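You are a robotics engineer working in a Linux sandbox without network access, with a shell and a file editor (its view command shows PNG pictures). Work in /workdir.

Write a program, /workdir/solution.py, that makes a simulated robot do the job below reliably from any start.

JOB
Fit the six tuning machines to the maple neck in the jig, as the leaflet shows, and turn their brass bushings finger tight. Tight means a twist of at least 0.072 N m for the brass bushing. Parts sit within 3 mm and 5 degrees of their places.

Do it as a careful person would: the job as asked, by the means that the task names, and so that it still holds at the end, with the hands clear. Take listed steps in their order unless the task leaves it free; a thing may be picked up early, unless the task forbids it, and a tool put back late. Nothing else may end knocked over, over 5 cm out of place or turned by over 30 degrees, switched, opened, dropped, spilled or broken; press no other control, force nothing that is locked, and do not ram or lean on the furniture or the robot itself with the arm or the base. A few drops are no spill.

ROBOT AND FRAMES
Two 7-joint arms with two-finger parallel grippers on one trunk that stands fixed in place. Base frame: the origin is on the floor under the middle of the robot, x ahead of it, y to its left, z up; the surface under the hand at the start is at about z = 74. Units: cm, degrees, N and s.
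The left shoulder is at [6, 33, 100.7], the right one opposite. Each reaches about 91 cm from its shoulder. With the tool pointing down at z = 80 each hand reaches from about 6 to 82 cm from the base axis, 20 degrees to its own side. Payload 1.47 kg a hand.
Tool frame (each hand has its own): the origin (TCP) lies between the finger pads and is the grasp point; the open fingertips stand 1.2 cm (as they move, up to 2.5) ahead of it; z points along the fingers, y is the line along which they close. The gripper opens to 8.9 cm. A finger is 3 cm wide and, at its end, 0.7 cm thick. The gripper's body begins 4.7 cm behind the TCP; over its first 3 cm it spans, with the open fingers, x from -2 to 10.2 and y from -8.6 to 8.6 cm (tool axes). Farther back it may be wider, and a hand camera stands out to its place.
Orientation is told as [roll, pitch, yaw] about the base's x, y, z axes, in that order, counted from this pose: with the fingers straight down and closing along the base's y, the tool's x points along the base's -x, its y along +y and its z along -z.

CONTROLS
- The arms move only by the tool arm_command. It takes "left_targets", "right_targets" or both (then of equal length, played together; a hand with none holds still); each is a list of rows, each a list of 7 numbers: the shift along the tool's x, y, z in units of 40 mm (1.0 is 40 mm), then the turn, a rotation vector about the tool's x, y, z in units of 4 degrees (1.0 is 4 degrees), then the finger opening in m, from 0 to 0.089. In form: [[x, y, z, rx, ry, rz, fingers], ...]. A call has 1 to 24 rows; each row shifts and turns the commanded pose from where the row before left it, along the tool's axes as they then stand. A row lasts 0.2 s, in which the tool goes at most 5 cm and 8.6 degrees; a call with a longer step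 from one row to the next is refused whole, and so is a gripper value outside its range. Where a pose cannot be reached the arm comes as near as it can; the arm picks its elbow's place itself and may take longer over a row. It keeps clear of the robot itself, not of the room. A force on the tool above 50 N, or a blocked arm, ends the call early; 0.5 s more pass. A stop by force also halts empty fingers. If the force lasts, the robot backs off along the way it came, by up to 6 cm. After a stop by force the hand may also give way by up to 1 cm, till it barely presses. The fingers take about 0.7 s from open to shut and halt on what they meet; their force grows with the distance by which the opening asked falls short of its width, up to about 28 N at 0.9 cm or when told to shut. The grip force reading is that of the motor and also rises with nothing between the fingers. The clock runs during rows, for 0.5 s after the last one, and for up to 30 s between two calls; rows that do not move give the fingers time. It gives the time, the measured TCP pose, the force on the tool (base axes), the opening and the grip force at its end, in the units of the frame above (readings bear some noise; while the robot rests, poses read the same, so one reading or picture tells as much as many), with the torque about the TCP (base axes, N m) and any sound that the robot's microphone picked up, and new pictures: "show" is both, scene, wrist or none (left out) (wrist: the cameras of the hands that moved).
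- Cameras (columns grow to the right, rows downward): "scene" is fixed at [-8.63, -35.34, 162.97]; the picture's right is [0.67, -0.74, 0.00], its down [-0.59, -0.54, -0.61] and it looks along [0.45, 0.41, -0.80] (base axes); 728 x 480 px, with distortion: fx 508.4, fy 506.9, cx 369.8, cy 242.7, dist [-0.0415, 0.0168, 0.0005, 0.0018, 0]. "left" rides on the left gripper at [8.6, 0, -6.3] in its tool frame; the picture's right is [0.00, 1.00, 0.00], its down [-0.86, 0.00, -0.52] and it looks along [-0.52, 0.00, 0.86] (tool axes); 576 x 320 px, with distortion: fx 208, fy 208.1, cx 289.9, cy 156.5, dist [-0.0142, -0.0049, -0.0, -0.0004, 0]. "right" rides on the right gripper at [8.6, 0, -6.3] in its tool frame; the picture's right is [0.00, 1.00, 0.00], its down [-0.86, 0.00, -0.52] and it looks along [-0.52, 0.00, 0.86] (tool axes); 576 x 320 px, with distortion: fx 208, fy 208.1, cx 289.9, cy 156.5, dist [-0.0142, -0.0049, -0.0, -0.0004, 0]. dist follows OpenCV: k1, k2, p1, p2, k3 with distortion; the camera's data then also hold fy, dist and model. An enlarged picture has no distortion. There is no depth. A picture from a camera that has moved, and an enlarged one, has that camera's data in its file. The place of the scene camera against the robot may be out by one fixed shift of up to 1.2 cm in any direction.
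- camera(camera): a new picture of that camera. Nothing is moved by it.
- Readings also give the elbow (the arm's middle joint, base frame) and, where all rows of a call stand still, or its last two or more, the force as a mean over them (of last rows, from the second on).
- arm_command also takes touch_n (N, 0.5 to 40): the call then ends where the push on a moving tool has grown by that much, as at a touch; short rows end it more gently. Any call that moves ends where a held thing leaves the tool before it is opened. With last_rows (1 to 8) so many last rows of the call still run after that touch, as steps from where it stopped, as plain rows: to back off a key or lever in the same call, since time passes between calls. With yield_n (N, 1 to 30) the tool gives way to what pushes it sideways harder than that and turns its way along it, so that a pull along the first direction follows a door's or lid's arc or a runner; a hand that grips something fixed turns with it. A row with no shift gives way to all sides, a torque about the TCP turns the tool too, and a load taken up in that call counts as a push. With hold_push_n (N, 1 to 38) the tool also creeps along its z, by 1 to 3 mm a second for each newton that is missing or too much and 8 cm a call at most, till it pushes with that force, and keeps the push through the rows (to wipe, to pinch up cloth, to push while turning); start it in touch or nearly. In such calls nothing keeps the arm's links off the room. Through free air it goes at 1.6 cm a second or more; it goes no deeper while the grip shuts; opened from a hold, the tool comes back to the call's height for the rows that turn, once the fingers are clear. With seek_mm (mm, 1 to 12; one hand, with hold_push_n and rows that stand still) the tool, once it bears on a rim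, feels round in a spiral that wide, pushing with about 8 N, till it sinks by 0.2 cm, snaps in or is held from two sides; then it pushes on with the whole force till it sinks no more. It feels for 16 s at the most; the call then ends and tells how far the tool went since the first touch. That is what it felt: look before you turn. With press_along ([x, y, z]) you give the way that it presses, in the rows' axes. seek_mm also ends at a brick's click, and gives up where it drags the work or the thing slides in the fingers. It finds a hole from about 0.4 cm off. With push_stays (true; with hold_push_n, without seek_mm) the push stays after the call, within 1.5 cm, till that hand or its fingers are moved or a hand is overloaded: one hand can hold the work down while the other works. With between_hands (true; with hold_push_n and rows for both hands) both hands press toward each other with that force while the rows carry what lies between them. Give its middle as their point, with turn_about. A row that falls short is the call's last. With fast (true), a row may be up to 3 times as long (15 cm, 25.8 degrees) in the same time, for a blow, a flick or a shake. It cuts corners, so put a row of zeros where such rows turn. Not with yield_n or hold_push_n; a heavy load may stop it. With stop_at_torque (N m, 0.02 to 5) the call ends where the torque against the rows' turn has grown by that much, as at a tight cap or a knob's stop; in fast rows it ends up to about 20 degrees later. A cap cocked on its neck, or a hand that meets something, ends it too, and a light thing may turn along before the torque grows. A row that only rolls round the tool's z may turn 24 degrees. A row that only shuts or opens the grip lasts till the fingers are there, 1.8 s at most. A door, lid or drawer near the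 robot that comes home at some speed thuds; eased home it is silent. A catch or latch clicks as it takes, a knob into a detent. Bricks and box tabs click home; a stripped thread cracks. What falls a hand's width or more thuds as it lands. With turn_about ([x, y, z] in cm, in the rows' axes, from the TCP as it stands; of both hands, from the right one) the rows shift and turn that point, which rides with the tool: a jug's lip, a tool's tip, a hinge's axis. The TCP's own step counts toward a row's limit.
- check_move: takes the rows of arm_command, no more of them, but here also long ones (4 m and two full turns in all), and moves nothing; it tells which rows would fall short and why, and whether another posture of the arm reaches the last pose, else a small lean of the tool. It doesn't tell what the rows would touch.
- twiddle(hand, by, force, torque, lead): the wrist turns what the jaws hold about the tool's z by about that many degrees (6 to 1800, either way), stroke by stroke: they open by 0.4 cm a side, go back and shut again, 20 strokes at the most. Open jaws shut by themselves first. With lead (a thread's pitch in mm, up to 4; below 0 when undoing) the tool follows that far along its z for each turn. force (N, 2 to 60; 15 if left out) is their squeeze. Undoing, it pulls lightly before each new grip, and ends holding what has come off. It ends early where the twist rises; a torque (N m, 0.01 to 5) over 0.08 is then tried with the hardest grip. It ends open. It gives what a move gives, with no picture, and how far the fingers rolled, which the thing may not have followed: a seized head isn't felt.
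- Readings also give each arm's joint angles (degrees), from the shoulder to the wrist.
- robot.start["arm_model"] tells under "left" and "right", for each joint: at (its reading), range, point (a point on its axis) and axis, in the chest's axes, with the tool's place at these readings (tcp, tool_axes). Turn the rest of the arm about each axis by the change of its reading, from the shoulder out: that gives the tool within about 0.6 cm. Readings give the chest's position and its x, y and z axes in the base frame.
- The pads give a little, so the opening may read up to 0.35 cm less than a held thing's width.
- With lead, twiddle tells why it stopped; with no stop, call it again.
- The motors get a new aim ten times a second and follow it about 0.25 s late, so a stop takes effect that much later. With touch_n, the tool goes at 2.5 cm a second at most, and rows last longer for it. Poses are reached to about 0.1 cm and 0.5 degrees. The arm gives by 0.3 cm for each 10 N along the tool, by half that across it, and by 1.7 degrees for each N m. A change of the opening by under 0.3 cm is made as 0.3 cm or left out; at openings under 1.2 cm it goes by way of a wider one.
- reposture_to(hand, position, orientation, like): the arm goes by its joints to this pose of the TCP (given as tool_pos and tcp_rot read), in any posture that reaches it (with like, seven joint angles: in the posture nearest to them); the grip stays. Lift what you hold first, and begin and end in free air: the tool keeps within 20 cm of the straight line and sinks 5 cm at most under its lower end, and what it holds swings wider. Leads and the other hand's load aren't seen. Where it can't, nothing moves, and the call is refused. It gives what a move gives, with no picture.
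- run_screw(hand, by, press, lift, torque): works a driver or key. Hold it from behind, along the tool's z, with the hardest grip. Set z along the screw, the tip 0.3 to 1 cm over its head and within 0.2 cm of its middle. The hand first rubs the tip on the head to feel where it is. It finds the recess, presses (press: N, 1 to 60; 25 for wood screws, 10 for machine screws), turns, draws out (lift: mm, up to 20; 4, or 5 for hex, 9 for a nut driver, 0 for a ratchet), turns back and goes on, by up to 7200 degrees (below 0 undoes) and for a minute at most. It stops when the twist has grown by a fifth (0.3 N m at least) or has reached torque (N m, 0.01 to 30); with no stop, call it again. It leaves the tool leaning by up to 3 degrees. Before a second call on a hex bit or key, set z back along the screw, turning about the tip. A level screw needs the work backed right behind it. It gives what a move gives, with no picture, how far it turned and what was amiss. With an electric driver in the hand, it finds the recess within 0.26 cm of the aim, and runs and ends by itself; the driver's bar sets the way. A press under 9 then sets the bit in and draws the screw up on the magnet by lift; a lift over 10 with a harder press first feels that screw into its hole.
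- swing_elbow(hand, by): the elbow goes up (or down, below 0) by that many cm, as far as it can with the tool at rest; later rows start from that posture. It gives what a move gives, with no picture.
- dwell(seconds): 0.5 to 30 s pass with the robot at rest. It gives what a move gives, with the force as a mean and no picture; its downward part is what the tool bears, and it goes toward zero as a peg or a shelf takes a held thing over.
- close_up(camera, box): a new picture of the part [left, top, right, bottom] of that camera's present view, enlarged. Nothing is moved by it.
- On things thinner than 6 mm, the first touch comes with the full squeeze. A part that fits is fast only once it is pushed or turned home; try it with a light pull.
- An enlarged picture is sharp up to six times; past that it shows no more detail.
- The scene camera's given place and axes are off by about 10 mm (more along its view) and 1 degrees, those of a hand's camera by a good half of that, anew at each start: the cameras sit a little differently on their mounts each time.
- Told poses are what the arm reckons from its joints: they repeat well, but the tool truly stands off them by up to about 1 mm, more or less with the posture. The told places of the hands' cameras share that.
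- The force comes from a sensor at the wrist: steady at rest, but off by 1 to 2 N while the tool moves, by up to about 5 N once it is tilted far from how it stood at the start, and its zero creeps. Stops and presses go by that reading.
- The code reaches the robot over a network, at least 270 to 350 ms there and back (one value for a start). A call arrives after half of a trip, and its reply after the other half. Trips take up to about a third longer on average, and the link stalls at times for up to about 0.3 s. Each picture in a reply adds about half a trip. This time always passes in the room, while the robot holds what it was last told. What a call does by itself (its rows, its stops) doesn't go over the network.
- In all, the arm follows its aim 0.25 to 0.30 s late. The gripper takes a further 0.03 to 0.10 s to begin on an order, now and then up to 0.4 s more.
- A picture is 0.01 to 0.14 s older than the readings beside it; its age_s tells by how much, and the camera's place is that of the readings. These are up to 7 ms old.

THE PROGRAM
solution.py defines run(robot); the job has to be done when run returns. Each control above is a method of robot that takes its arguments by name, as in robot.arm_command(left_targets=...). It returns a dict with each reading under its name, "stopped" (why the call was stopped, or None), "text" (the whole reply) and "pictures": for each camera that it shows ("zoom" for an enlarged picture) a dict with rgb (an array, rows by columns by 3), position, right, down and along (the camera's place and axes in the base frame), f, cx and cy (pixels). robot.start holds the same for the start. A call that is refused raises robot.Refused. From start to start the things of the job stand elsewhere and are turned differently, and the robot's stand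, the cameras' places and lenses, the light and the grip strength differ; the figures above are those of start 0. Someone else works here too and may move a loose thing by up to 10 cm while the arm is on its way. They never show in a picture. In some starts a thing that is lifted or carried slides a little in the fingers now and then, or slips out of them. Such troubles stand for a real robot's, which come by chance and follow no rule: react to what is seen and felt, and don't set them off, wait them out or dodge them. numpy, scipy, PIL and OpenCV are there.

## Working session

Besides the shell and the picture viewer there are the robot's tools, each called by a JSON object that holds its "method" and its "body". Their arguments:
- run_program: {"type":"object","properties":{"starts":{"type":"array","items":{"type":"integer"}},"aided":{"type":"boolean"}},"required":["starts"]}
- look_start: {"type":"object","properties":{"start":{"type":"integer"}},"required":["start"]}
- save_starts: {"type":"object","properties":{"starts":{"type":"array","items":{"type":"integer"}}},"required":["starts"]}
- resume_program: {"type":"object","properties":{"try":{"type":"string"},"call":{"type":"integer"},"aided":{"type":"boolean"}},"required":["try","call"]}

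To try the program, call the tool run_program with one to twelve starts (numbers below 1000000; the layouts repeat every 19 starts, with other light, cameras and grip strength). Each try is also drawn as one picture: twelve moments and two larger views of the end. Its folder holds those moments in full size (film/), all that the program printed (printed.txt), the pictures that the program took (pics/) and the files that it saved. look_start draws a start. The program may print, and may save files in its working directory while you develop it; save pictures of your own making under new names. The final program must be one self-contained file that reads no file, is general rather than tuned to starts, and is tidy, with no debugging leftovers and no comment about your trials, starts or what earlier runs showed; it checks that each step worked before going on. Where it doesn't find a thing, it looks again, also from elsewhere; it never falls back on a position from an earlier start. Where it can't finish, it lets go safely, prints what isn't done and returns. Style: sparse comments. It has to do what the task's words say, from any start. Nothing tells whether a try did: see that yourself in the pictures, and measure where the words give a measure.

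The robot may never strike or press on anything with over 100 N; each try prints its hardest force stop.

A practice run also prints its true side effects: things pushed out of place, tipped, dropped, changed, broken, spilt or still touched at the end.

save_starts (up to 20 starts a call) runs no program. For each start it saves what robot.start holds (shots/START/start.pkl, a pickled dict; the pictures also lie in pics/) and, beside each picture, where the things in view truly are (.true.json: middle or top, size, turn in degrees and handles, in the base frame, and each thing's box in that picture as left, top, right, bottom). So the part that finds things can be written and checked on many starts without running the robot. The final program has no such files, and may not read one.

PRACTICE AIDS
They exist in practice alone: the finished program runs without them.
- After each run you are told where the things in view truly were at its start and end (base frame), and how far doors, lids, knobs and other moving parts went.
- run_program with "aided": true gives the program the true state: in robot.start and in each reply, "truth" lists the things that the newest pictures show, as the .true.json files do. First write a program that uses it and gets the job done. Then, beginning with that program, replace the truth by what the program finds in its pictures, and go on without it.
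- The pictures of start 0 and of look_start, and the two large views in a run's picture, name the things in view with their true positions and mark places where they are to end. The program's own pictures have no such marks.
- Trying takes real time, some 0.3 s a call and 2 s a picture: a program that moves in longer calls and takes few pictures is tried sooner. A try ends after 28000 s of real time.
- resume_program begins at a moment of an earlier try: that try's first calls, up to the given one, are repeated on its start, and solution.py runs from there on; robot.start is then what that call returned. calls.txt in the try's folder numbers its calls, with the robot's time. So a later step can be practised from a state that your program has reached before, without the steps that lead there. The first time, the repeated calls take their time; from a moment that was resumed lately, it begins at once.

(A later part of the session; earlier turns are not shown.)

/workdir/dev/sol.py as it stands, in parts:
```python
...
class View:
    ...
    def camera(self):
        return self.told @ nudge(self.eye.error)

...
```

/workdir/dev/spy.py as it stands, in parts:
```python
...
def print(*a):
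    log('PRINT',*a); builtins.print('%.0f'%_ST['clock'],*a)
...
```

{"method": "run_program", "body": {"starts": [304,305,306,307,308,309,310,311,313,314,321,322]}}

```text
start 304: the program ran to its end; ended at 1283 s after 590 calls; force stops 0; side effects: none; picture: runs/033_start304/film.png
truly, at the start (base frame, cm): maple neck middle [30.7, 23.9, 75.4], turned -93.0 degrees; tuning machine middle [38.6, -10.4, 75.9], turned 80.0 degrees; tuning machine middle [23.8, -32.4, 75.9], turned 95.0 degrees; tuning machine middle [66.8, -18.4, 75.9], turned 140.0 degrees; tuning machine middle [54.3, -31.7, 75.9], turned -34.0 degrees; tuning machine middle [57.4, -8.9, 75.9], turned 169.0 degrees; tuning machine middle [50.5, -15.1, 75.9], turned 114.0 degrees; brass bushing middle [42.7, -33.1, 74.7], turned 171.0 degrees; brass bushing middle [41.7, -16.6, 74.7], turned -98.0 degrees; brass bushing middle [22.4, -4.9, 74.7], turned -60.0 degrees; brass bushing middle [42.1, -27.1, 74.7], turned 109.0 degrees; brass bushing middle [23.0, 13.6, 74.7], turned 94.0 degrees; brass bushing middle [42.1, -20.3, 74.7], turned -83.0 degrees; leaflet middle [63.5, 23.2, 87.3], turned -88.0 degrees; small peg board middle [28.5, -16.0, 74.9], turned -90.0 degrees
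truly, at the end (base frame, cm): maple neck middle [43.5, 24.6, 79.0], turned -90.0 degrees; tuning machine middle [47.1, 6.7, 78.3], turned -92.0 degrees; tuning machine middle [39.9, -0.3, 78.3], turned 88.0 degrees; tuning machine middle [39.9, 7.3, 78.3], turned 88.0 degrees; tuning machine middle [39.9, 3.4, 78.3], turned 89.0 degrees; tuning machine middle [47.1, 2.9, 78.3], turned -90.0 degrees; tuning machine middle [47.1, -0.9, 78.3], turned -90.0 degrees; brass bushing middle [41.4, -0.6, 78.9], turned -179.0 degrees; brass bushing middle [45.6, 7.0, 78.9], turned -105.0 degrees; brass bushing middle [45.6, 3.2, 78.9], turned -105.0 degrees; brass bushing middle [41.4, 3.2, 78.9], turned 125.0 degrees; brass bushing middle [45.6, -0.6, 78.9], turned 31.0 degrees; brass bushing middle [41.4, 7.0, 78.9], turned -92.0 degrees; small peg board middle [28.5, -16.0, 74.9], turned -90.0 degrees

start 305: the program ran to its end; ended at 1450 s after 642 calls; force stops 0; side effects: none; picture: runs/033_start305/film.png
truly, at the start (base frame, cm): maple neck middle [38.6, 40.4, 75.4], turned -87.0 degrees; tuning machine middle [40.8, -22.5, 75.9], turned 135.0 degrees; tuning machine middle [47.7, -7.9, 75.9], turned 154.0 degrees; tuning machine middle [73.7, -2.0, 75.9], turned 45.0 degrees; tuning machine middle [54.7, 2.6, 75.9], turned -129.0 degrees; tuning machine middle [40.3, 6.8, 75.9], turned 21.0 degrees; tuning machine middle [60.8, -7.2, 75.9], turned -173.0 degrees; brass bushing middle [45.5, 24.2, 74.7], turned -14.0 degrees; brass bushing middle [73.8, -14.1, 74.7], turned 145.0 degrees; brass bushing middle [48.5, -2.0, 74.7], turned 24.0 degrees; brass bushing middle [66.0, -7.8, 74.7], turned 111.0 degrees; brass bushing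 middle [34.2, -18.9, 74.7], turned 17.0 degrees; brass bushing middle [46.9, -17.1, 74.7], turned -85.0 degrees; small peg board middle [38.5, -6.0, 74.9], turned -90.0 degrees; leaflet middle [71.7, 27.0, 87.3], turned -87.0 degrees
truly, at the end (base frame, cm): maple neck middle [53.5, 34.6, 79.0], turned -90.0 degrees; tuning machine middle [49.9, 9.6, 78.3], turned 89.0 degrees; tuning machine middle [49.9, 17.3, 78.3], turned 88.0 degrees; tuning machine middle [49.9, 13.5, 78.3], turned 89.0 degrees; tuning machine middle [57.1, 9.1, 78.3], turned -90.0 degrees; brass bushing middle [55.6, 17.0, 78.9], turned -118.0 degrees; brass bushing middle [51.4, 13.2, 78.9], turned 150.0 degrees; brass bushing middle [55.6, 13.2, 78.9], turned -9.0 degrees; brass bushing middle [55.6, 9.4, 78.9], turned 106.0 degrees; brass bushing middle [51.4, 9.4, 78.9], turned 1.0 degrees; brass bushing middle [51.4, 17.0, 78.9], turned -86.0 degrees
a tuning machine has moved; trying again
a tuning machine is not where it was; trying again

start 306: the program ran to its end; ended at 1547 s after 676 calls; force stops 0; side effects: none; picture: runs/033_start306/film.png
truly, at the start (base frame, cm): maple neck middle [36.6, 26.5, 75.4], turned -94.0 degrees; tuning machine middle [51.0, -10.6, 75.9], turned 14.0 degrees; tuning machine middle [53.7, -2.2, 75.9], turned 138.0 degrees; tuning machine middle [49.9, -24.6, 75.9], turned -47.0 degrees; tuning machine middle [67.0, -8.9, 75.9], turned 16.0 degrees; tuning machine middle [37.1, -27.3, 75.9], turned 98.0 degrees; tuning machine middle [43.1, -10.5, 75.9], turned -131.0 degrees; brass bushing middle [30.4, -24.2, 74.7], turned 126.0 degrees; brass bushing middle [37.4, -5.5, 75.7], turned -46.0 degrees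; brass bushing middle [26.9, 14.7, 74.7], turned -63.0 degrees; brass bushing middle [38.7, -21.5, 74.7], turned -87.0 degrees; brass bushing middle [26.0, 9.5, 74.7], turned -59.0 degrees; brass bushing middle [44.1, -25.7, 74.7], turned -63.0 degrees; small peg board middle [34.1, -11.3, 74.9], turned -86.0 degrees; leaflet middle [69.1, 17.9, 87.3], turned -91.0 degrees
truly, at the end (base frame, cm): maple neck middle [48.5, 29.6, 79.0], turned -90.0 degrees; tuning machine middle [52.1, 7.9, 78.3], turned -92.0 degrees; tuning machine middle [52.1, 11.7, 78.3], turned -93.0 degrees; tuning machine middle [44.9, 8.5, 78.3], turned 87.0 degrees; tuning machine middle [44.9, 4.6, 78.3], turned 89.0 degrees; tuning machine middle [52.1, 4.1, 78.3], turned -92.0 degrees; brass bushing middle [46.4, 4.4, 78.9], turned 119.0 degrees; brass bushing middle [50.6, 4.4, 78.9], turned -120.0 degrees; brass bushing middle [50.6, 8.2, 78.9], turned -105.0 degrees; small peg board middle [34.1, -11.3, 74.9], turned -86.0 degrees
a bushing has moved; trying again
a bushing is not where it was; trying again

start 307: the program ran to its end; ended at 1472 s after 649 calls; force stops 0; side effects: none; picture: runs/033_start307/film.png
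truly, at the start (base frame, cm): maple neck middle [52.6, 40.3, 75.4], turned 85.0 degrees; tuning machine middle [66.5, -23.1, 75.9], turned -107.0 degrees; tuning machine middle [49.4, -32.0, 75.9], turned -119.0 degrees; tuning machine middle [76.4, -14.6, 75.9], turned 57.0 degrees; tuning machine middle [77.4, -31.1, 75.9], turned -115.0 degrees; tuning machine middle [63.4, -8.6, 75.9], turned 125.0 degrees; tuning machine middle [85.5, -11.0, 75.9], turned 93.0 degrees; brass bushing middle [50.8, 1.6, 74.7], turned 15.0 degrees; brass bushing middle [55.5, -23.0, 74.6], turned -14.0 degrees; brass bushing middle [42.9, -24.7, 74.7], turned 61.0 degrees; brass bushing middle [44.8, -5.9, 74.7], turned -124.0 degrees; brass bushing middle [57.8, -14.2, 74.7], turned 95.0 degrees; brass bushing middle [57.7, -18.3, 74.7], turned -127.0 degrees; small peg board middle [49.4, -16.5, 74.9], turned -86.0 degrees; leaflet middle [83.6, 16.1, 87.3], turned -87.0 degrees
truly, at the end (base frame, cm): maple neck middle [63.5, 24.6, 79.0], turned -90.0 degrees; tuning machine middle [59.9, -0.3, 78.3], turned 88.0 degrees; tuning machine middle [59.9, 3.5, 78.3], turned 87.0 degrees; tuning machine middle [67.1, 2.9, 78.3], turned -90.0 degrees; tuning machine middle [59.9, 7.3, 78.3], turned 87.0 degrees; tuning machine middle [67.1, -0.9, 78.3], turned -90.0 degrees; brass bushing middle [65.6, 7.0, 78.9], turned 1.0 degrees; brass bushing middle [61.4, 3.2, 78.9], turned 86.0 degrees; brass bushing middle [61.4, -0.6, 78.9], turned 46.0 degrees; brass bushing middle [65.6, -0.7, 78.9], turned -163.0 degrees; brass bushing middle [65.6, 3.2, 78.9], turned 79.0 degrees; brass bushing middle [61.4, 7.0, 78.9], turned -141.0 degrees
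the tuning machine slipped out of the fingers; trying again
the neck slipped out of the fingers; trying again

start 308: the program ran to its end; ended at 1356 s after 614 calls; force stops 0; side effects: none; picture: runs/033_start308/film.png
truly, at the start (base frame, cm): maple neck middle [41.9, 26.7, 75.4], turned -93.0 degrees; tuning machine middle [52.3, -21.2, 75.9], turned 176.0 degrees; tuning machine middle [51.8, -29.9, 75.9], turned -130.0 degrees; tuning machine middle [69.9, -27.7, 75.9], turned 68.0 degrees; tuning machine middle [42.1, -28.9, 75.9], turned 147.0 degrees; tuning machine middle [64.9, -17.1, 75.9], turned 86.0 degrees; tuning machine middle [52.3, -8.4, 75.9], turned 174.0 degrees; brass bushing middle [37.6, -14.9, 74.7], turned -112.0 degrees; brass bushing middle [58.2, -17.0, 74.7], turned 155.0 degrees; brass bushing middle [51.8, -13.7, 74.7], turned -123.0 degrees; brass bushing middle [50.9, 12.7, 74.7], turned 80.0 degrees; brass bushing middle [37.4, -6.5, 74.7], turned 40.0 degrees; brass bushing middle [72.1, -18.0, 74.7], turned -172.0 degrees; small peg board middle [43.5, -16.0, 74.9], turned -90.0 degrees
truly, at the end (base frame, cm): maple neck middle [58.5, 24.7, 79.0], turned -90.0 degrees; tuning machine middle [62.1, -0.9, 78.3], turned -93.0 degrees; tuning machine middle [54.9, 7.3, 78.3], turned 87.0 degrees; tuning machine middle [54.9, -0.3, 78.3], turned 89.0 degrees; tuning machine middle [54.9, 3.5, 78.3], turned 90.0 degrees; brass bushing middle [56.4, -0.6, 78.9], turned -130.0 degrees; brass bushing middle [60.6, -0.6, 78.9], turned 134.0 degrees; brass bushing middle [60.6, 3.2, 78.9], turned -151.0 degrees; brass bushing middle [60.6, 7.0, 78.9], turned 48.0 degrees; brass bushing middle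 [56.4, 7.0, 78.9], turned 16.0 degrees; brass bushing middle [56.4, 3.2, 78.9], turned -178.0 degrees; small peg board middle [43.5, -16.0, 74.9], turned -90.0 degrees
the neck does not go down over the posts; trying again

start 309: the program ran to its end; ended at 1613 s after 755 calls; force stops 0; side effects: none; picture: runs/033_start309/film.png
truly, at the start (base frame, cm): maple neck middle [33.4, 26.3, 75.4], turned -85.0 degrees; tuning machine middle [42.1, -14.8, 75.9], turned -48.0 degrees; tuning machine middle [35.1, -31.1, 75.9], turned 154.0 degrees; tuning machine middle [43.5, -31.1, 75.9], turned -98.0 degrees; tuning machine middle [60.9, -12.4, 75.9], turned 10.0 degrees; tuning machine middle [51.8, -13.0, 75.9], turned -68.0 degrees; tuning machine middle [44.1, -7.8, 75.9], turned 109.0 degrees; brass bushing middle [59.0, -25.8, 74.7], turned 73.0 degrees; brass bushing middle [38.7, -23.4, 74.7], turned 5.0 degrees; brass bushing middle [42.6, -19.8, 74.7], turned -178.0 degrees; brass bushing middle [30.3, -22.2, 74.7], turned 42.0 degrees; brass bushing middle [52.9, -5.9, 74.7], turned 167.0 degrees; brass bushing middle [30.3, -9.0, 75.7], turned 97.0 degrees; small peg board middle [33.7, -10.4, 74.9], turned -90.0 degrees; leaflet middle [68.9, 14.3, 87.3], turned -93.0 degrees
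truly, at the end (base frame, cm): maple neck middle [48.5, 24.6, 79.0], turned -90.0 degrees; tuning machine middle [52.1, -0.9, 78.3], turned -90.0 degrees; tuning machine middle [44.9, -0.3, 78.3], turned 88.0 degrees; tuning machine middle [44.9, 3.5, 78.3], turned 88.0 degrees; tuning machine middle [44.9, 7.3, 78.3], turned 88.0 degrees; tuning machine middle [52.1, 2.9, 78.3], turned -90.0 degrees; tuning machine middle [52.1, 6.7, 78.3], turned -90.0 degrees; brass bushing middle [46.4, -0.6, 78.9], turned 71.0 degrees; brass bushing middle [46.4, 7.0, 78.9], turned -3.0 degrees; brass bushing middle [50.6, -0.6, 78.9], turned 169.0 degrees; brass bushing middle [46.4, 3.2, 78.9], turned 32.0 degrees; brass bushing middle [50.6, 7.0, 78.9], turned 153.0 degrees; brass bushing middle [50.6, 3.2, 78.9], turned 63.0 degrees
the tuning machine slipped out of the fingers; trying again
the bushing is not down on the neck; trying again
the bushing does not come tight; trying again
the bushing is not down on the neck; trying again

start 310: the program ran to its end; ended at 1384 s after 637 calls; force stops 0; side effects: none; picture: runs/033_start310/film.png
truly, at the start (base frame, cm): maple neck middle [31.6, 26.6, 75.4], turned 80.0 degrees; tuning machine middle [45.8, -20.3, 75.9], turned 82.0 degrees; tuning machine middle [44.7, -31.7, 75.9], turned 117.0 degrees; tuning machine middle [41.7, -41.0, 75.9], turned -154.0 degrees; tuning machine middle [27.9, -39.5, 75.9], turned 148.0 degrees; tuning machine middle [61.9, -28.6, 75.9], turned -13.0 degrees; tuning machine middle [53.6, -34.7, 75.9], turned 101.0 degrees; brass bushing middle [57.5, -22.7, 74.7], turned 27.0 degrees; brass bushing middle [32.7, -7.6, 74.7], turned -35.0 degrees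; brass bushing middle [53.6, -24.4, 74.7], turned -117.0 degrees; brass bushing middle [42.0, -25.2, 74.7], turned 55.0 degrees; brass bushing middle [26.3, -24.0, 75.7], turned -108.0 degrees; brass bushing middle [28.5, -12.8, 74.7], turned 82.0 degrees; leaflet middle [62.3, 5.2, 87.3], turned -90.0 degrees; small peg board middle [26.1, -27.7, 74.9], turned -90.0 degrees
truly, at the end (base frame, cm): maple neck middle [43.5, 14.6, 79.0], turned -90.0 degrees; tuning machine middle [47.1, -3.3, 78.3], turned -90.0 degrees; tuning machine middle [47.1, -7.1, 78.3], turned -90.0 degrees; tuning machine middle [39.9, -2.8, 78.3], turned 89.0 degrees; tuning machine middle [39.9, -6.6, 78.3], turned 90.0 degrees; tuning machine middle [47.1, -10.9, 78.3], turned -90.0 degrees; tuning machine middle [39.9, -10.4, 78.3], turned 90.0 degrees; brass bushing middle [41.4, -6.8, 78.9], turned 17.0 degrees; brass bushing middle [45.6, -3.0, 78.9], turned -70.0 degrees; brass bushing middle [41.4, -3.0, 78.9], turned -114.0 degrees; brass bushing middle [45.6, -10.6, 78.9], turned 51.0 degrees; brass bushing middle [41.4, -10.7, 78.9], turned -135.0 degrees; brass bushing middle [45.6, -6.8, 78.9], turned 52.0 degrees; small peg board middle [26.1, -27.7, 74.9], turned -90.0 degrees

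start 311: the program ran to its end; ended at 1340 s after 610 calls; force stops 0; side effects: none; picture: runs/033_start311/film.png
truly, at the start (base frame, cm): maple neck middle [31.5, 42.8, 75.4], turned 88.0 degrees; tuning machine middle [42.2, -1.4, 75.9], turned -119.0 degrees; tuning machine middle [62.3, -16.6, 75.9], turned 2.0 degrees; tuning machine middle [46.7, -9.3, 75.9], turned -1.0 degrees; tuning machine middle [52.2, -1.4, 75.9], turned -93.0 degrees; tuning machine middle [55.8, -16.2, 75.9], turned -56.0 degrees; tuning machine middle [60.8, -4.5, 75.9], turned 65.0 degrees; brass bushing middle [49.8, 3.3, 74.7], turned -178.0 degrees; brass bushing middle [38.8, -20.8, 74.7], turned 108.0 degrees; brass bushing middle [46.2, -16.7, 74.7], turned -77.0 degrees; brass bushing middle [28.4, -15.4, 74.7], turned 99.0 degrees; brass bushing middle [53.2, 3.5, 74.7], turned -147.0 degrees; brass bushing middle [40.6, 23.5, 74.7], turned 156.0 degrees; small peg board middle [33.5, -6.0, 74.9], turned -90.0 degrees; leaflet middle [67.5, 21.9, 87.3], turned -86.0 degrees
truly, at the end (base frame, cm): maple neck middle [48.5, 34.6, 79.0], turned -90.0 degrees; tuning machine middle [44.9, 13.4, 78.3], turned 89.0 degrees; tuning machine middle [44.9, 9.6, 78.3], turned 89.0 degrees; tuning machine middle [52.1, 9.1, 78.3], turned -91.0 degrees; tuning machine middle [52.1, 16.7, 78.3], turned -91.0 degrees; tuning machine middle [44.9, 17.3, 78.3], turned 87.0 degrees; tuning machine middle [52.1, 12.9, 78.3], turned -91.0 degrees; brass bushing middle [50.6, 17.0, 78.9], turned 164.0 degrees; brass bushing middle [46.4, 9.3, 78.9], turned 105.0 degrees; brass bushing middle [46.4, 17.0, 78.9], turned -74.0 degrees; brass bushing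 middle [46.4, 13.2, 78.9], turned 79.0 degrees; brass bushing middle [50.6, 13.2, 78.9], turned -167.0 degrees; brass bushing middle [50.6, 9.4, 78.9], turned 120.0 degrees

start 313: the program ran to its end; ended at 1299 s after 608 calls; force stops 0; side effects: none; picture: runs/033_start313/film.png
truly, at the start (base frame, cm): maple neck middle [27.6, 31.8, 75.4], turned -92.0 degrees; tuning machine middle [38.2, -11.0, 75.9], turned 173.0 degrees; tuning machine middle [36.1, -23.3, 75.9], turned 179.0 degrees; tuning machine middle [42.8, -21.4, 75.9], turned 32.0 degrees; tuning machine middle [42.8, 0.1, 75.9], turned 78.0 degrees; tuning machine middle [49.8, -9.0, 75.9], turned 84.0 degrees; tuning machine middle [50.4, 3.6, 75.9], turned -128.0 degrees; brass bushing middle [36.2, 30.1, 74.7], turned -81.0 degrees; brass bushing middle [66.4, -1.9, 74.7], turned -155.0 degrees; brass bushing middle [56.1, -9.7, 74.7], turned 85.0 degrees; brass bushing middle [52.1, -13.5, 74.7], turned -47.0 degrees; brass bushing middle [36.2, 0.4, 74.7], turned 124.0 degrees; brass bushing middle [42.8, -8.5, 74.7], turned 107.0 degrees; leaflet middle [64.5, 23.0, 87.3], turned -90.0 degrees; small peg board middle [28.5, -6.0, 74.9], turned -90.0 degrees
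truly, at the end (base frame, cm): maple neck middle [43.5, 34.7, 79.0], turned -90.0 degrees; tuning machine middle [39.9, 9.7, 78.3], turned 88.0 degrees; tuning machine middle [47.1, 12.9, 78.3], turned -92.0 degrees; tuning machine middle [47.1, 9.1, 78.3], turned -91.0 degrees; tuning machine middle [47.1, 16.7, 78.3], turned -91.0 degrees; brass bushing middle [45.6, 13.2, 78.9], turned -132.0 degrees; brass bushing middle [41.4, 9.4, 78.9], turned -38.0 degrees; brass bushing middle [45.6, 9.4, 78.9], turned 92.0 degrees

start 314: the program ran to its end; ended at 1628 s after 762 calls; force stops 0; side effects: none; picture: runs/033_start314/film.png
truly, at the start (base frame, cm): maple neck middle [38.5, 19.6, 75.4], turned -90.0 degrees; tuning machine middle [46.4, 10.9, 75.9], turned 174.0 degrees; tuning machine middle [35.3, -35.1, 75.9], turned -106.0 degrees; tuning machine middle [52.8, -23.6, 75.9], turned -70.0 degrees; tuning machine middle [67.7, -19.7, 75.9], turned -109.0 degrees; tuning machine middle [46.5, -27.6, 75.9], turned 174.0 degrees; tuning machine middle [68.0, -33.3, 75.9], turned 83.0 degrees; brass bushing middle [31.4, -22.5, 74.7], turned 124.0 degrees; brass bushing middle [47.1, -17.8, 74.7], turned 87.0 degrees; brass bushing middle [64.3, -14.0, 74.7], turned 135.0 degrees; brass bushing middle [51.6, -32.5, 74.7], turned 119.0 degrees; brass bushing middle [31.3, 3.2, 74.7], turned 77.0 degrees; brass bushing middle [49.3, -12.9, 74.7], turned -47.0 degrees; small peg board middle [38.5, -21.0, 74.9], turned -90.0 degrees; leaflet middle [73.5, 11.3, 87.3], turned -88.0 degrees
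truly, at the end (base frame, cm): maple neck middle [53.5, 19.7, 79.0], turned -90.0 degrees; tuning machine middle [49.9, -5.3, 78.3], turned 87.0 degrees; tuning machine middle [49.9, -1.5, 78.3], turned 87.0 degrees; tuning machine middle [57.1, 1.7, 78.3], turned -92.0 degrees; tuning machine middle [57.1, -2.1, 78.3], turned -92.0 degrees; tuning machine middle [57.1, -5.9, 78.3], turned -92.0 degrees; tuning machine middle [49.9, 2.3, 78.3], turned 87.0 degrees; brass bushing middle [51.4, 2.0, 78.9], turned 100.0 degrees; brass bushing middle [55.6, -1.8, 78.9], turned 76.0 degrees; brass bushing middle [51.4, -5.6, 78.9], turned 119.0 degrees; brass bushing middle [51.4, -1.8, 78.9], turned 119.0 degrees; brass bushing middle [55.6, -5.6, 78.9], turned 16.0 degrees; brass bushing middle [55.6, 2.0, 78.9], turned -61.0 degrees; small peg board middle [38.5, -21.0, 74.9], turned -90.0 degrees

start 321: the program ran to its end; ended at 1539 s after 716 calls; force stops 0; side effects: none; picture: runs/033_start321/film.png
truly, at the start (base frame, cm): maple neck middle [37.0, 29.2, 75.4], turned -93.0 degrees; tuning machine middle [50.5, -9.3, 75.9], turned 157.0 degrees; tuning machine middle [50.5, -23.6, 75.9], turned 68.0 degrees; tuning machine middle [35.1, -29.6, 75.9], turned -134.0 degrees; tuning machine middle [72.0, -11.3, 75.9], turned -155.0 degrees; tuning machine middle [58.0, -9.2, 75.9], turned 101.0 degrees; tuning machine middle [70.5, -25.5, 75.9], turned 79.0 degrees; brass bushing middle [46.1, 13.1, 74.7], turned -106.0 degrees; brass bushing middle [51.1, -14.9, 74.7], turned 52.0 degrees; brass bushing middle [32.8, -4.6, 74.7], turned 69.0 degrees; brass bushing middle [36.8, -24.1, 74.7], turned -101.0 degrees; brass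 bushing middle [63.5, -18.2, 74.7], turned -24.0 degrees; brass bushing middle [34.3, -14.7, 75.7], turned 110.0 degrees; small peg board middle [37.1, -13.6, 74.9], turned -87.0 degrees; leaflet middle [72.3, 16.0, 87.3], turned -86.0 degrees
truly, at the end (base frame, cm): maple neck middle [53.5, 24.7, 79.0], turned -90.0 degrees; tuning machine middle [57.1, 6.7, 78.3], turned -92.0 degrees; tuning machine middle [49.9, 7.3, 78.3], turned 87.0 degrees; tuning machine middle [49.9, 3.5, 78.3], turned 87.0 degrees; tuning machine middle [57.1, -0.9, 78.3], turned -92.0 degrees; tuning machine middle [57.1, 2.9, 78.3], turned -92.0 degrees; tuning machine middle [49.9, -0.3, 78.3], turned 90.0 degrees; brass bushing middle [51.4, -0.6, 78.9], turned -147.0 degrees; brass bushing middle [55.6, 7.0, 78.9], turned 44.0 degrees; brass bushing middle [55.6, 3.2, 78.9], turned -44.0 degrees; brass bushing middle [51.4, 7.0, 78.9], turned -104.0 degrees; brass bushing middle [51.4, 3.2, 78.9], turned -30.0 degrees; brass bushing middle [55.6, -0.6, 78.9], turned 75.0 degrees; small peg board middle [37.1, -13.6, 74.9], turned -87.0 degrees
a tuning machine is not where it was; trying again

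start 322: the program ran to its end; ended at 1790 s after 822 calls; force stops 0; side effects: none; picture: runs/033_start322/film.png
truly, at the start (base frame, cm): maple neck middle [35.5, 22.3, 75.4], turned 81.0 degrees; tuning machine middle [48.2, -15.1, 75.9], turned -99.0 degrees; tuning machine middle [58.1, -33.4, 75.9], turned -23.0 degrees; tuning machine middle [65.9, -16.6, 75.9], turned -1.0 degrees; tuning machine middle [55.1, -25.5, 75.9], turned -177.0 degrees; tuning machine middle [48.9, -38.7, 75.9], turned -124.0 degrees; tuning machine middle [45.3, -28.5, 75.9], turned 40.0 degrees; brass bushing middle [39.2, -30.6, 74.7], turned 82.0 degrees; brass bushing middle [47.7, -22.7, 74.7], turned -176.0 degrees; brass bushing middle [40.2, -12.0, 74.7], turned -92.0 degrees; brass bushing middle [35.9, -25.6, 74.7], turned -25.0 degrees; brass bushing middle [32.3, -12.1, 75.7], turned 169.0 degrees; brass bushing middle [62.0, -17.5, 74.7], turned -117.0 degrees; leaflet middle [66.7, 11.0, 87.3], turned -85.0 degrees; small peg board middle [32.3, -15.2, 74.9], turned -103.0 degrees
truly, at the end (base frame, cm): maple neck middle [48.5, 19.6, 79.0], turned -90.0 degrees; tuning machine middle [52.1, 1.7, 78.3], turned -93.0 degrees; tuning machine middle [44.9, -1.6, 78.3], turned 90.0 degrees; tuning machine middle [52.1, -2.1, 78.3], turned -93.0 degrees; tuning machine middle [52.1, -5.9, 78.3], turned -90.0 degrees; tuning machine middle [44.9, -5.4, 78.3], turned 90.0 degrees; tuning machine middle [44.9, 2.2, 78.3], turned 90.0 degrees; brass bushing middle [46.4, 1.9, 78.9], turned 89.0 degrees; brass bushing middle [46.4, -1.9, 78.9], turned 49.0 degrees; brass bushing middle [50.6, -1.8, 78.9], turned -125.0 degrees; brass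 bushing middle [46.4, -5.7, 78.9], turned -27.0 degrees; brass bushing middle [50.6, -5.6, 78.9], turned 134.0 degrees; brass bushing middle [50.6, 2.0, 78.9], turned -119.0 degrees; small peg board middle [32.3, -15.2, 74.9], turned -103.0 degrees
the neck does not go down over the posts; trying again
the bushing slipped out of the fingers; trying again
```

```bash
cd /workdir && ls runs/033_start309 runs/033_start309/film && ls runs/033_start309/pics | wc -l && head -20 runs/033_start309/calls.txt | cut -c1-220
```

```text
runs/033_start309:
calls.txt
film
film.png
pics
printed.txt
solution.py

runs/033_start309/film:
00_0s.png
01_60s.png
02_102s.png
03_170s.png
04_271s.png
05_380s.png
06_582s.png
07_762s.png
08_940s.png
09_1161s.png
10_1360s.png
11_1613s.png
272
1 7.8 s arm_command
2 9.3 s arm_command
3 15.0 s arm_command
4 16.5 s arm_command
5 18.1 s reposture_to
6 23.7 s arm_command
7 24.0 s close_up
8 26.7 s arm_command
9 27.0 s close_up
10 29.1 s arm_command
11 29.4 s close_up
12 35.3 s arm_command
13 37.0 s arm_command
14 37.3 s close_up
15 39.7 s arm_command
16 43.9 s reposture_to
17 46.7 s arm_command
18 47.0 s close_up
19 53.0 s arm_command
20 56.2 s arm_command
```

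View /workdir/runs/033_start306/film.png

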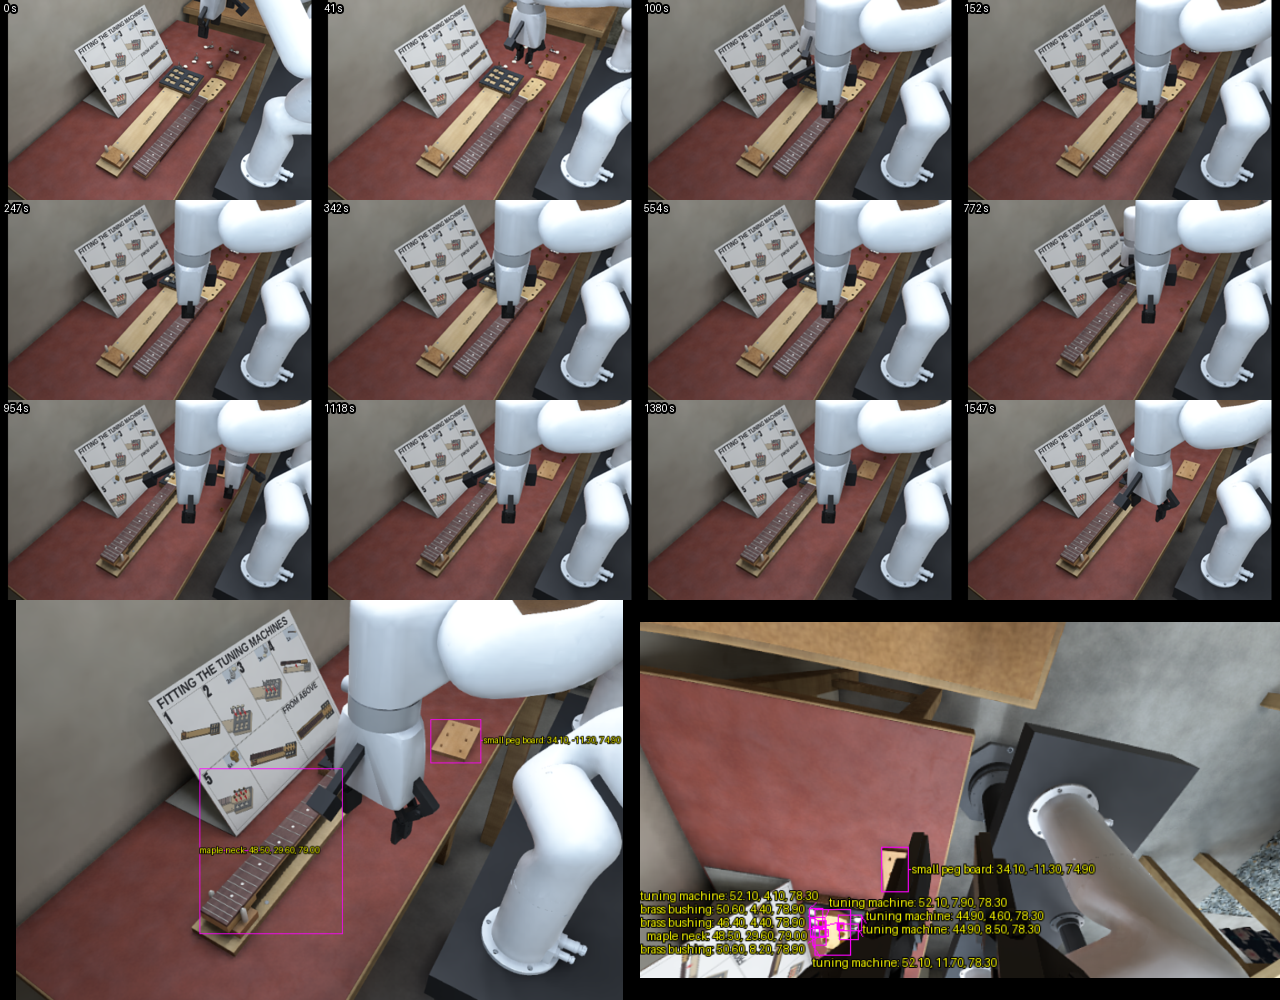

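```bash
cd /workdir && ls runs/033_start309/pics | grep png | tail -50 | tr '\n' ' '; echo; awk '{print $1,$2,$4}' runs/033_start309/calls.txt | tail -420 | awk '{ if ($3!="arm_command") printf "\n%s ",$0; else printf "." }'
```

```text
313_zoom.png 314_zoom.png 317_zoom.png 318_zoom.png 320_zoom.png 321_zoom.png 326_zoom.png 331_zoom.png 334_zoom.png 336_zoom.png 342_zoom.png 348_zoom.png 387_zoom.png 389_zoom.png 392_zoom.png 396_zoom.png 402_zoom.png 408_zoom.png 448_zoom.png 450_zoom.png 452_zoom.png 454_zoom.png 460_zoom.png 466_zoom.png 504_zoom.png 506_zoom.png 509_zoom.png 511_zoom.png 517_zoom.png 523_zoom.png 562_zoom.png 566_zoom.png 568_zoom.png 570_zoom.png 576_zoom.png 582_zoom.png 620_zoom.png 622_zoom.png 624_zoom.png 626_zoom.png 632_zoom.png 638_zoom.png 676_zoom.png 680_zoom.png 731_zoom.png 792_zoom.png 796_zoom.png 798_zoom.png 801_zoom.png 815_zoom.png 
.....
341 677.1 close_up .
343 680.5 close_up .
345 684.0 close_up .
347 689.4 reposture_to .
349 692.1 close_up .....
355 701.7 close_up .....
361 711.5 close_up ....................................
398 810.8 close_up .
400 814.4 close_up .
402 817.9 close_up .
404 821.1 close_up .....
410 830.1 close_up .....
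416 839.2 close_up ...................................
452 932.0 close_up .
454 936.2 close_up .
456 939.8 close_up .
458 943.1 close_up .....
464 954.6 close_up .....
470 963.8 close_up ....................................
507 1057.7 close_up .
509 1065.2 reposture_to .
511 1067.6 close_up .
513 1071.1 close_up .
515 1074.2 close_up .....
521 1084.3 close_up .....
527 1094.0 close_up ...................................
563 1187.7 close_up .
565 1191.2 close_up .
567 1194.9 close_up .
569 1197.9 close_up .....
575 1207.5 close_up .....
581 1216.7 close_up ...................................
617 1309.3 close_up ...
621 1313.5 close_up ................................................
670 1472.4 close_up ...........................................................
730 1565.8 close_up ...
734 1570.0 close_up .
736 1572.1 close_up ..
739 1580.9 close_up ............
752 1602.4 close_up ...
```

```bash
cd /workdir && cat > dev/pm.py <<'EOF'
import sys,cv2,numpy as np,glob
run=sys.argv[1]; fs=sorted(glob.glob(f'/workdir/runs/{run}/pics/*.png'))
if sys.argv[2].startswith('-'): sel=fs[int(sys.argv[2]):]
else: sel=[f for n in sys.argv[2].split(',') for f in fs if int(f.split('/')[-1].split('_')[0])==int(n)]
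sc=float(sys.argv[3]) if len(sys.argv)>3 else 1; cols=int(sys.argv[4]) if len(sys.argv)>4 else 2
ims=[]
for f in sel:
    im=cv2.imread(f); im=cv2.resize(im,(int(576*sc),int(320*sc)),interpolation=cv2.INTER_AREA); cv2.putText(im,f.split('/')[-1][:-4],(4,16),0,0.5,(0,255,255),1); ims.append(im)
while len(ims)%cols: ims.append(ims[0]*0)
cv2.imwrite('/tmp/m.png',np.vstack([np.hstack(ims[i:i+cols]) for i in range(0,len(ims),cols)]))
EOF
python3 dev/pm.py 033_start309 638,676,680,731,792,796,798,801,815 0.85 3; sed -n 612,755p runs/033_start309/calls.txt | awk '{printf "%s:%s:%s ",$1,$2,substr($4,1,3)}'
```

```text
612:1302.7:arm 613:1304.1:arm 614:1305.6:arm 615:1307.1:arm 616:1308.9:arm 617:1309.3:clo 618:1311.0:arm 619:1312.1:arm 620:1313.2:arm 621:1313.5:clo 622:1315.4:arm 623:1316.9:arm 624:1318.0:arm 625:1320.0:arm 626:1323.5:arm 627:1327.2:arm 628:1330.7:arm 629:1334.4:arm 630:1337.8:arm 631:1341.5:arm 632:1345.0:arm 633:1348.7:arm 634:1352.1:arm 635:1356.2:arm 636:1359.7:arm 637:1363.4:arm 638:1366.9:arm 639:1370.6:arm 640:1374.3:arm 641:1377.9:arm 642:1381.4:arm 643:1385.1:arm 644:1388.7:arm 645:1392.3:arm 646:1395.8:arm 647:1399.5:arm 648:1402.9:arm 649:1406.6:arm 650:1410.1:arm 651:1413.8:arm 652:1417.2:arm 653:1420.9:arm 654:1424.4:arm 655:1428.1:arm 656:1431.5:arm 657:1435.2:arm 658:1438.7:arm 659:1442.3:arm 660:1445.9:arm 661:1449.5:arm 662:1453.1:arm 663:1456.8:arm 664:1460.6:arm 665:1464.3:arm 666:1467.8:arm 667:1469.3:arm 668:1470.9:arm 669:1472.0:arm 670:1472.4:clo 671:1474.3:arm 672:1476.6:arm 673:1477.7:arm 674:1481.2:arm 675:1483.2:arm 676:1485.0:arm 677:1486.3:arm 678:1487.7:arm 679:1489.2:arm 680:1490.6:arm 681:1492.1:arm 682:1493.6:arm 683:1495.0:arm 684:1496.5:arm 685:1498.0:arm 686:1499.5:arm 687:1501.0:arm 688:1502.5:arm 689:1503.9:arm 690:1505.4:arm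 691:1506.8:arm 692:1508.3:arm 693:1509.8:arm 694:1511.2:arm 695:1512.7:arm 696:1514.3:arm 697:1515.8:arm 698:1517.9:arm 699:1519.6:arm 700:1521.3:arm 701:1522.7:arm 702:1524.2:arm 703:1525.7:arm 704:1527.2:arm 705:1528.7:arm 706:1530.1:arm 707:1531.6:arm 708:1533.1:arm 709:1534.6:arm 710:1536.1:arm 711:1537.5:arm 712:1539.0:arm 713:1540.5:arm 714:1542.0:arm 715:1543.5:arm 716:1544.9:arm 717:1546.4:arm 718:1547.8:arm 719:1549.3:arm 720:1550.8:arm 721:1552.3:arm 722:1554.9:arm 723:1556.7:arm 724:1558.4:arm 725:1559.6:arm 726:1561.1:arm 727:1562.6:arm 728:1564.0:arm 729:1565.5:arm 730:1565.8:clo 731:1567.5:arm 732:1568.6:arm 733:1569.7:arm 734:1570.0:clo 735:1571.8:arm 736:1572.1:clo 737:1578.5:arm 738:1580.5:arm 739:1580.9:clo 740:1582.8:arm 741:1584.8:arm 742:1586.0:arm 743:1589.5:arm 744:1591.0:arm 745:1593.4:arm 746:1594.9:arm 747:1596.5:arm 748:1597.8:arm 749:1599.3:arm 750:1600.7:arm 751:1602.0:arm 752:1602.4:clo 753:1605.4:arm 754:1611.1:arm 755:1613.2:arm 
```

View /tmp/m.png

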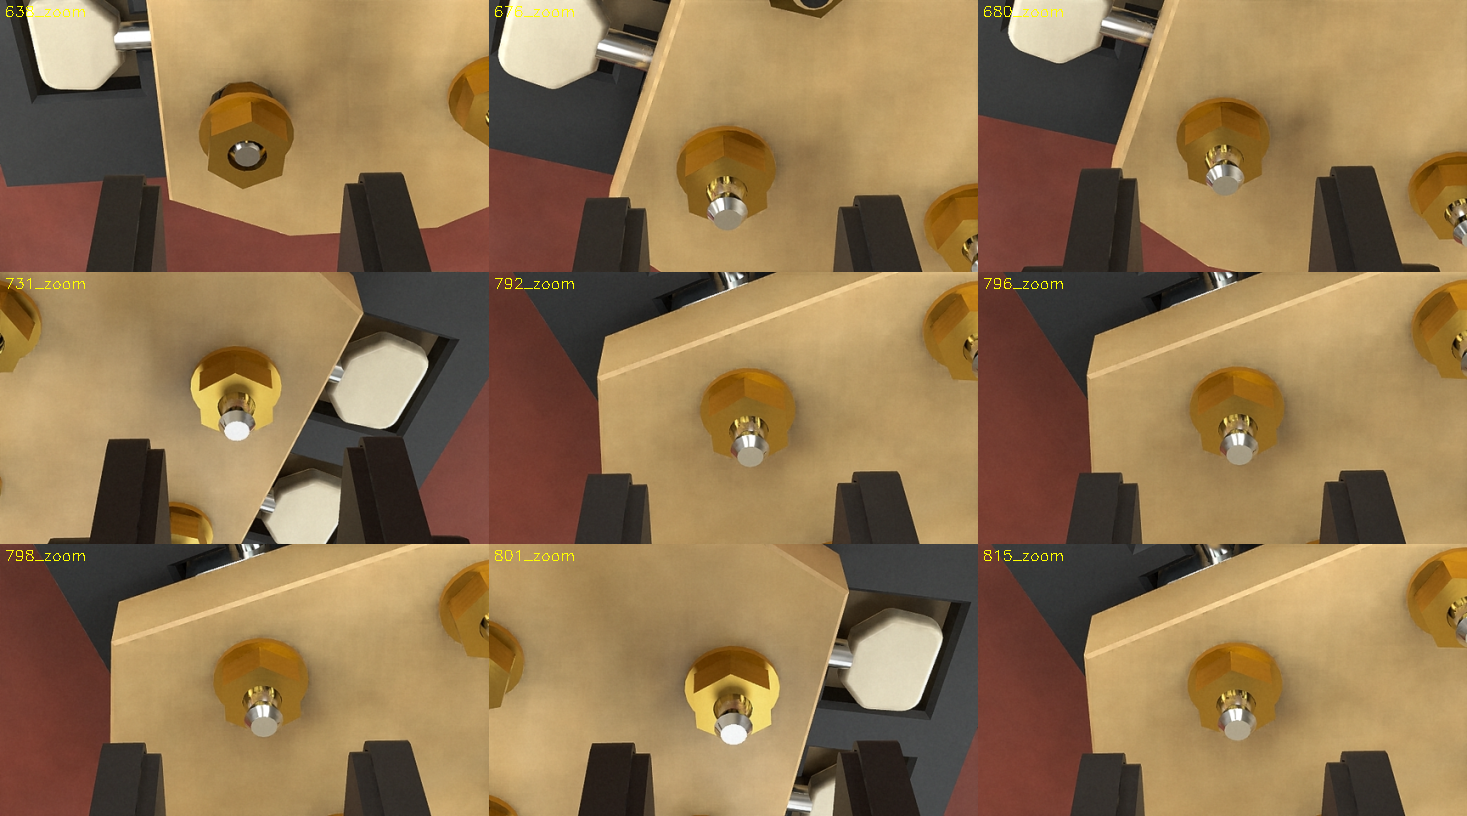

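```bash
cd /workdir && cp solution.py bak/solution_run033.py && cp -r src bak/src_run033 && cat > solution.py <<'EOF'
def run(robot):
    s=robot.start
    for k in ('clock','stopped','right_tool_pos','right_tcp_rot','right_grip_width','right_wrist_torque','right_ft_force','right_finger_force','text'): print(k,s.get(k))
    robot.close_up(camera='right',box=[230,100,350,200])
    robot.camera(camera='right')
EOF
```

```text
(no output)
```

{"method": "resume_program", "body": {"try": "033_start309", "call": 640}}

```text
start 309: the program ran to its end; ended at 1375 s after 2 calls; force stops 0; side effects: tm machine is still touched; picture: runs/034_start309/film.png
truly, at the start (base frame, cm): maple neck middle [33.4, 26.3, 75.4], turned -85.0 degrees; tuning machine middle [42.1, -14.8, 75.9], turned -48.0 degrees; tuning machine middle [35.1, -31.1, 75.9], turned 154.0 degrees; tuning machine middle [43.5, -31.1, 75.9], turned -98.0 degrees; tuning machine middle [60.9, -12.4, 75.9], turned 10.0 degrees; tuning machine middle [51.8, -13.0, 75.9], turned -68.0 degrees; tuning machine middle [44.1, -7.8, 75.9], turned 109.0 degrees; brass bushing middle [59.0, -25.8, 74.7], turned 73.0 degrees; brass bushing middle [38.7, -23.4, 74.7], turned 5.0 degrees; brass bushing middle [42.6, -19.8, 74.7], turned -178.0 degrees; brass bushing middle [30.3, -22.2, 74.7], turned 42.0 degrees; brass bushing middle [52.9, -5.9, 74.7], turned 167.0 degrees; brass bushing middle [30.3, -9.0, 75.7], turned 97.0 degrees; small peg board middle [33.7, -10.4, 74.9], turned -90.0 degrees; leaflet middle [68.9, 14.3, 87.3], turned -93.0 degrees
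truly, at the end (base frame, cm): maple neck middle [48.5, 24.6, 79.0], turned -90.0 degrees; tuning machine middle [52.1, -0.9, 78.3], turned -90.0 degrees; tuning machine middle [44.9, -0.4, 78.3], turned 88.0 degrees; tuning machine middle [44.9, 3.5, 78.3], turned 88.0 degrees; tuning machine middle [44.9, 7.3, 78.3], turned 88.0 degrees; tuning machine middle [52.1, 2.9, 78.3], turned -90.0 degrees; tuning machine middle [52.1, 6.7, 78.3], turned -91.0 degrees; brass bushing middle [46.4, -0.6, 78.9], turned 80.0 degrees; brass bushing middle [46.4, 7.0, 78.9], turned -3.0 degrees; brass bushing middle [50.6, -0.6, 78.9], turned 169.0 degrees; brass bushing middle [46.4, 3.2, 78.9], turned 31.0 degrees; brass bushing middle [50.6, 7.0, 78.9], turned 153.0 degrees; brass bushing middle [50.6, 3.2, 78.9], turned 62.0 degrees; small peg board middle [33.7, -10.4, 74.9], turned -90.0 degrees; leaflet middle [68.9, 14.3, 87.3], turned -93.0 degrees
clock 1374.3
stopped None
right_tool_pos [46.34, -0.72, 82.48]
right_tcp_rot [-0.2, 0.0, 108.4]
right_grip_width 0.62
right_wrist_torque [-0.1, -0.02, -0.01]
right_ft_force [1.3, 2.4, 2.3]
right_finger_force 1.0
text clock: 1374.3
left_tool_pos: [28.05, 45.05, 102.98]
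left_tcp_rot: [0.1, -0.1, -151.6]
left_ft_force: [-0.5, -0.1, 1.6]
left_wrist_torque: [-0.01, -0.1, 0.05]
left_grip_width: 6.98
left_finger_force: 0.1
left_joint angles: [-42.6, -46.8, 9.6, 144.0, 7.1, 82.6, -8.5]
left_elbow: [-6.52, 20.28, 124.5]
right_tool_pos: [46.34, -0.72, 82.48]
right_tcp_rot: [-0.2, 0.0, 108.4]
right_ft_force: [1.3, 2.4, 2.3]
right_wrist_torque: [-0.1, -0.02, -0.01]
right_grip_width: 0.62
right_finger_force: 1.0
right_joint angles: [41.9, 19.5, -3.4, 116.8, 1.5, 43.5, 109.2]
right_elbow: [17.21, -23.41, 126.6]
right joints allow a turn about the tool's z of: [70.0, -320.0]
chest position: [-0.0, 0.01, 100.7]
chest axes: [[1.0, 0.0, 0.0], [0.0, 1.0, 0.0], [0.0, 0.0, 1.0]]
```

{"method": "resume_program", "body": {"try": "033_start309", "call": 623}}

```text
start 309: the program ran to its end; ended at 1318 s after 2 calls; force stops 0; side effects: tm neck is still touched; picture: runs/035_start309/film.png
truly, at the start (base frame, cm): maple neck middle [33.4, 26.3, 75.4], turned -85.0 degrees; tuning machine middle [42.1, -14.8, 75.9], turned -48.0 degrees; tuning machine middle [35.1, -31.1, 75.9], turned 154.0 degrees; tuning machine middle [43.5, -31.1, 75.9], turned -98.0 degrees; tuning machine middle [60.9, -12.4, 75.9], turned 10.0 degrees; tuning machine middle [51.8, -13.0, 75.9], turned -68.0 degrees; tuning machine middle [44.1, -7.8, 75.9], turned 109.0 degrees; brass bushing middle [59.0, -25.8, 74.7], turned 73.0 degrees; brass bushing middle [38.7, -23.4, 74.7], turned 5.0 degrees; brass bushing middle [42.6, -19.8, 74.7], turned -178.0 degrees; brass bushing middle [30.3, -22.2, 74.7], turned 42.0 degrees; brass bushing middle [52.9, -5.9, 74.7], turned 167.0 degrees; brass bushing middle [30.3, -9.0, 75.7], turned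 97.0 degrees; small peg board middle [33.7, -10.4, 74.9], turned -90.0 degrees; leaflet middle [68.9, 14.3, 87.3], turned -93.0 degrees
truly, at the end (base frame, cm): maple neck middle [48.4, 24.4, 79.3], turned -90.0 degrees; tuning machine middle [52.0, -1.1, 79.0], turned -90.0 degrees; tuning machine middle [44.8, -0.6, 79.0], turned 88.0 degrees; tuning machine middle [44.8, 3.3, 79.0], turned 88.0 degrees; tuning machine middle [44.8, 7.1, 78.9], turned 88.0 degrees; tuning machine middle [52.0, 2.7, 78.9], turned -91.0 degrees; tuning machine middle [52.0, 6.5, 78.9], turned -91.0 degrees; brass bushing middle [46.3, -0.9, 79.6], turned 80.0 degrees; brass bushing middle [46.3, 6.8, 79.5], turned -3.0 degrees; brass bushing middle [50.5, -0.8, 79.6], turned 169.0 degrees; brass bushing middle [46.3, 3.0, 79.5], turned 31.0 degrees; brass bushing middle [50.5, 6.8, 79.5], turned 153.0 degrees; brass bushing middle [50.5, 3.0, 79.5], turned 62.0 degrees; small peg board middle [33.7, -10.4, 74.9], turned -90.0 degrees; leaflet middle [68.9, 14.3, 87.3], turned -93.0 degrees
clock 1316.9
stopped stopped in row 4 (right hand): the force on the tool changed by as much as was asked; the commanded pose now lies on the row's line, as far along as the tool got
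right_tool_pos [46.37, -0.7, 82.22]
right_tcp_rot [-0.3, -0.3, -73.6]
right_grip_width 2.38
right_wrist_torque [-0.15, 0.03, 0.0]
right_ft_force [-0.5, 0.5, 1.5]
right_finger_force 0.4
text clock: 1316.9
left_tool_pos: [28.05, 45.05, 102.99]
left_tcp_rot: [0.1, -0.1, -151.6]
left_ft_force: [-0.5, 0.0, 1.8]
left_wrist_torque: [-0.02, -0.09, 0.05]
left_grip_width: 6.98
left_finger_force: 0.1
left_joint angles: [-42.6, -46.8, 9.6, 144.0, 7.2, 82.6, -8.5]
left_elbow: [-6.52, 20.28, 124.5]
right_tool_pos: [46.37, -0.7, 82.22]
right_tcp_rot: [-0.3, -0.3, -73.6]
right_ft_force: [-0.5, 0.5, 1.5]
right_wrist_torque: [-0.15, 0.03, 0.0]
right_grip_width: 2.38
right_finger_force: 0.4
right_joint angles: [15.8, 22.0, 24.3, 115.9, -12.9, 44.9, -58.7]
right_elbow: [20.31, -26.71, 126.1]
right joints allow a turn about the tool's z of: [250.0, -140.0]
chest position: [-0.0, 0.01, 100.7]
chest axes: [[1.0, 0.0, 0.0], [0.0, 1.0, 0.0], [0.0, 0.0, 1.0]]
stopped in row 4 (right hand): the force on the tool changed by as much as was asked; the commanded pose now lies on the row's line, as far along as the tool got
```

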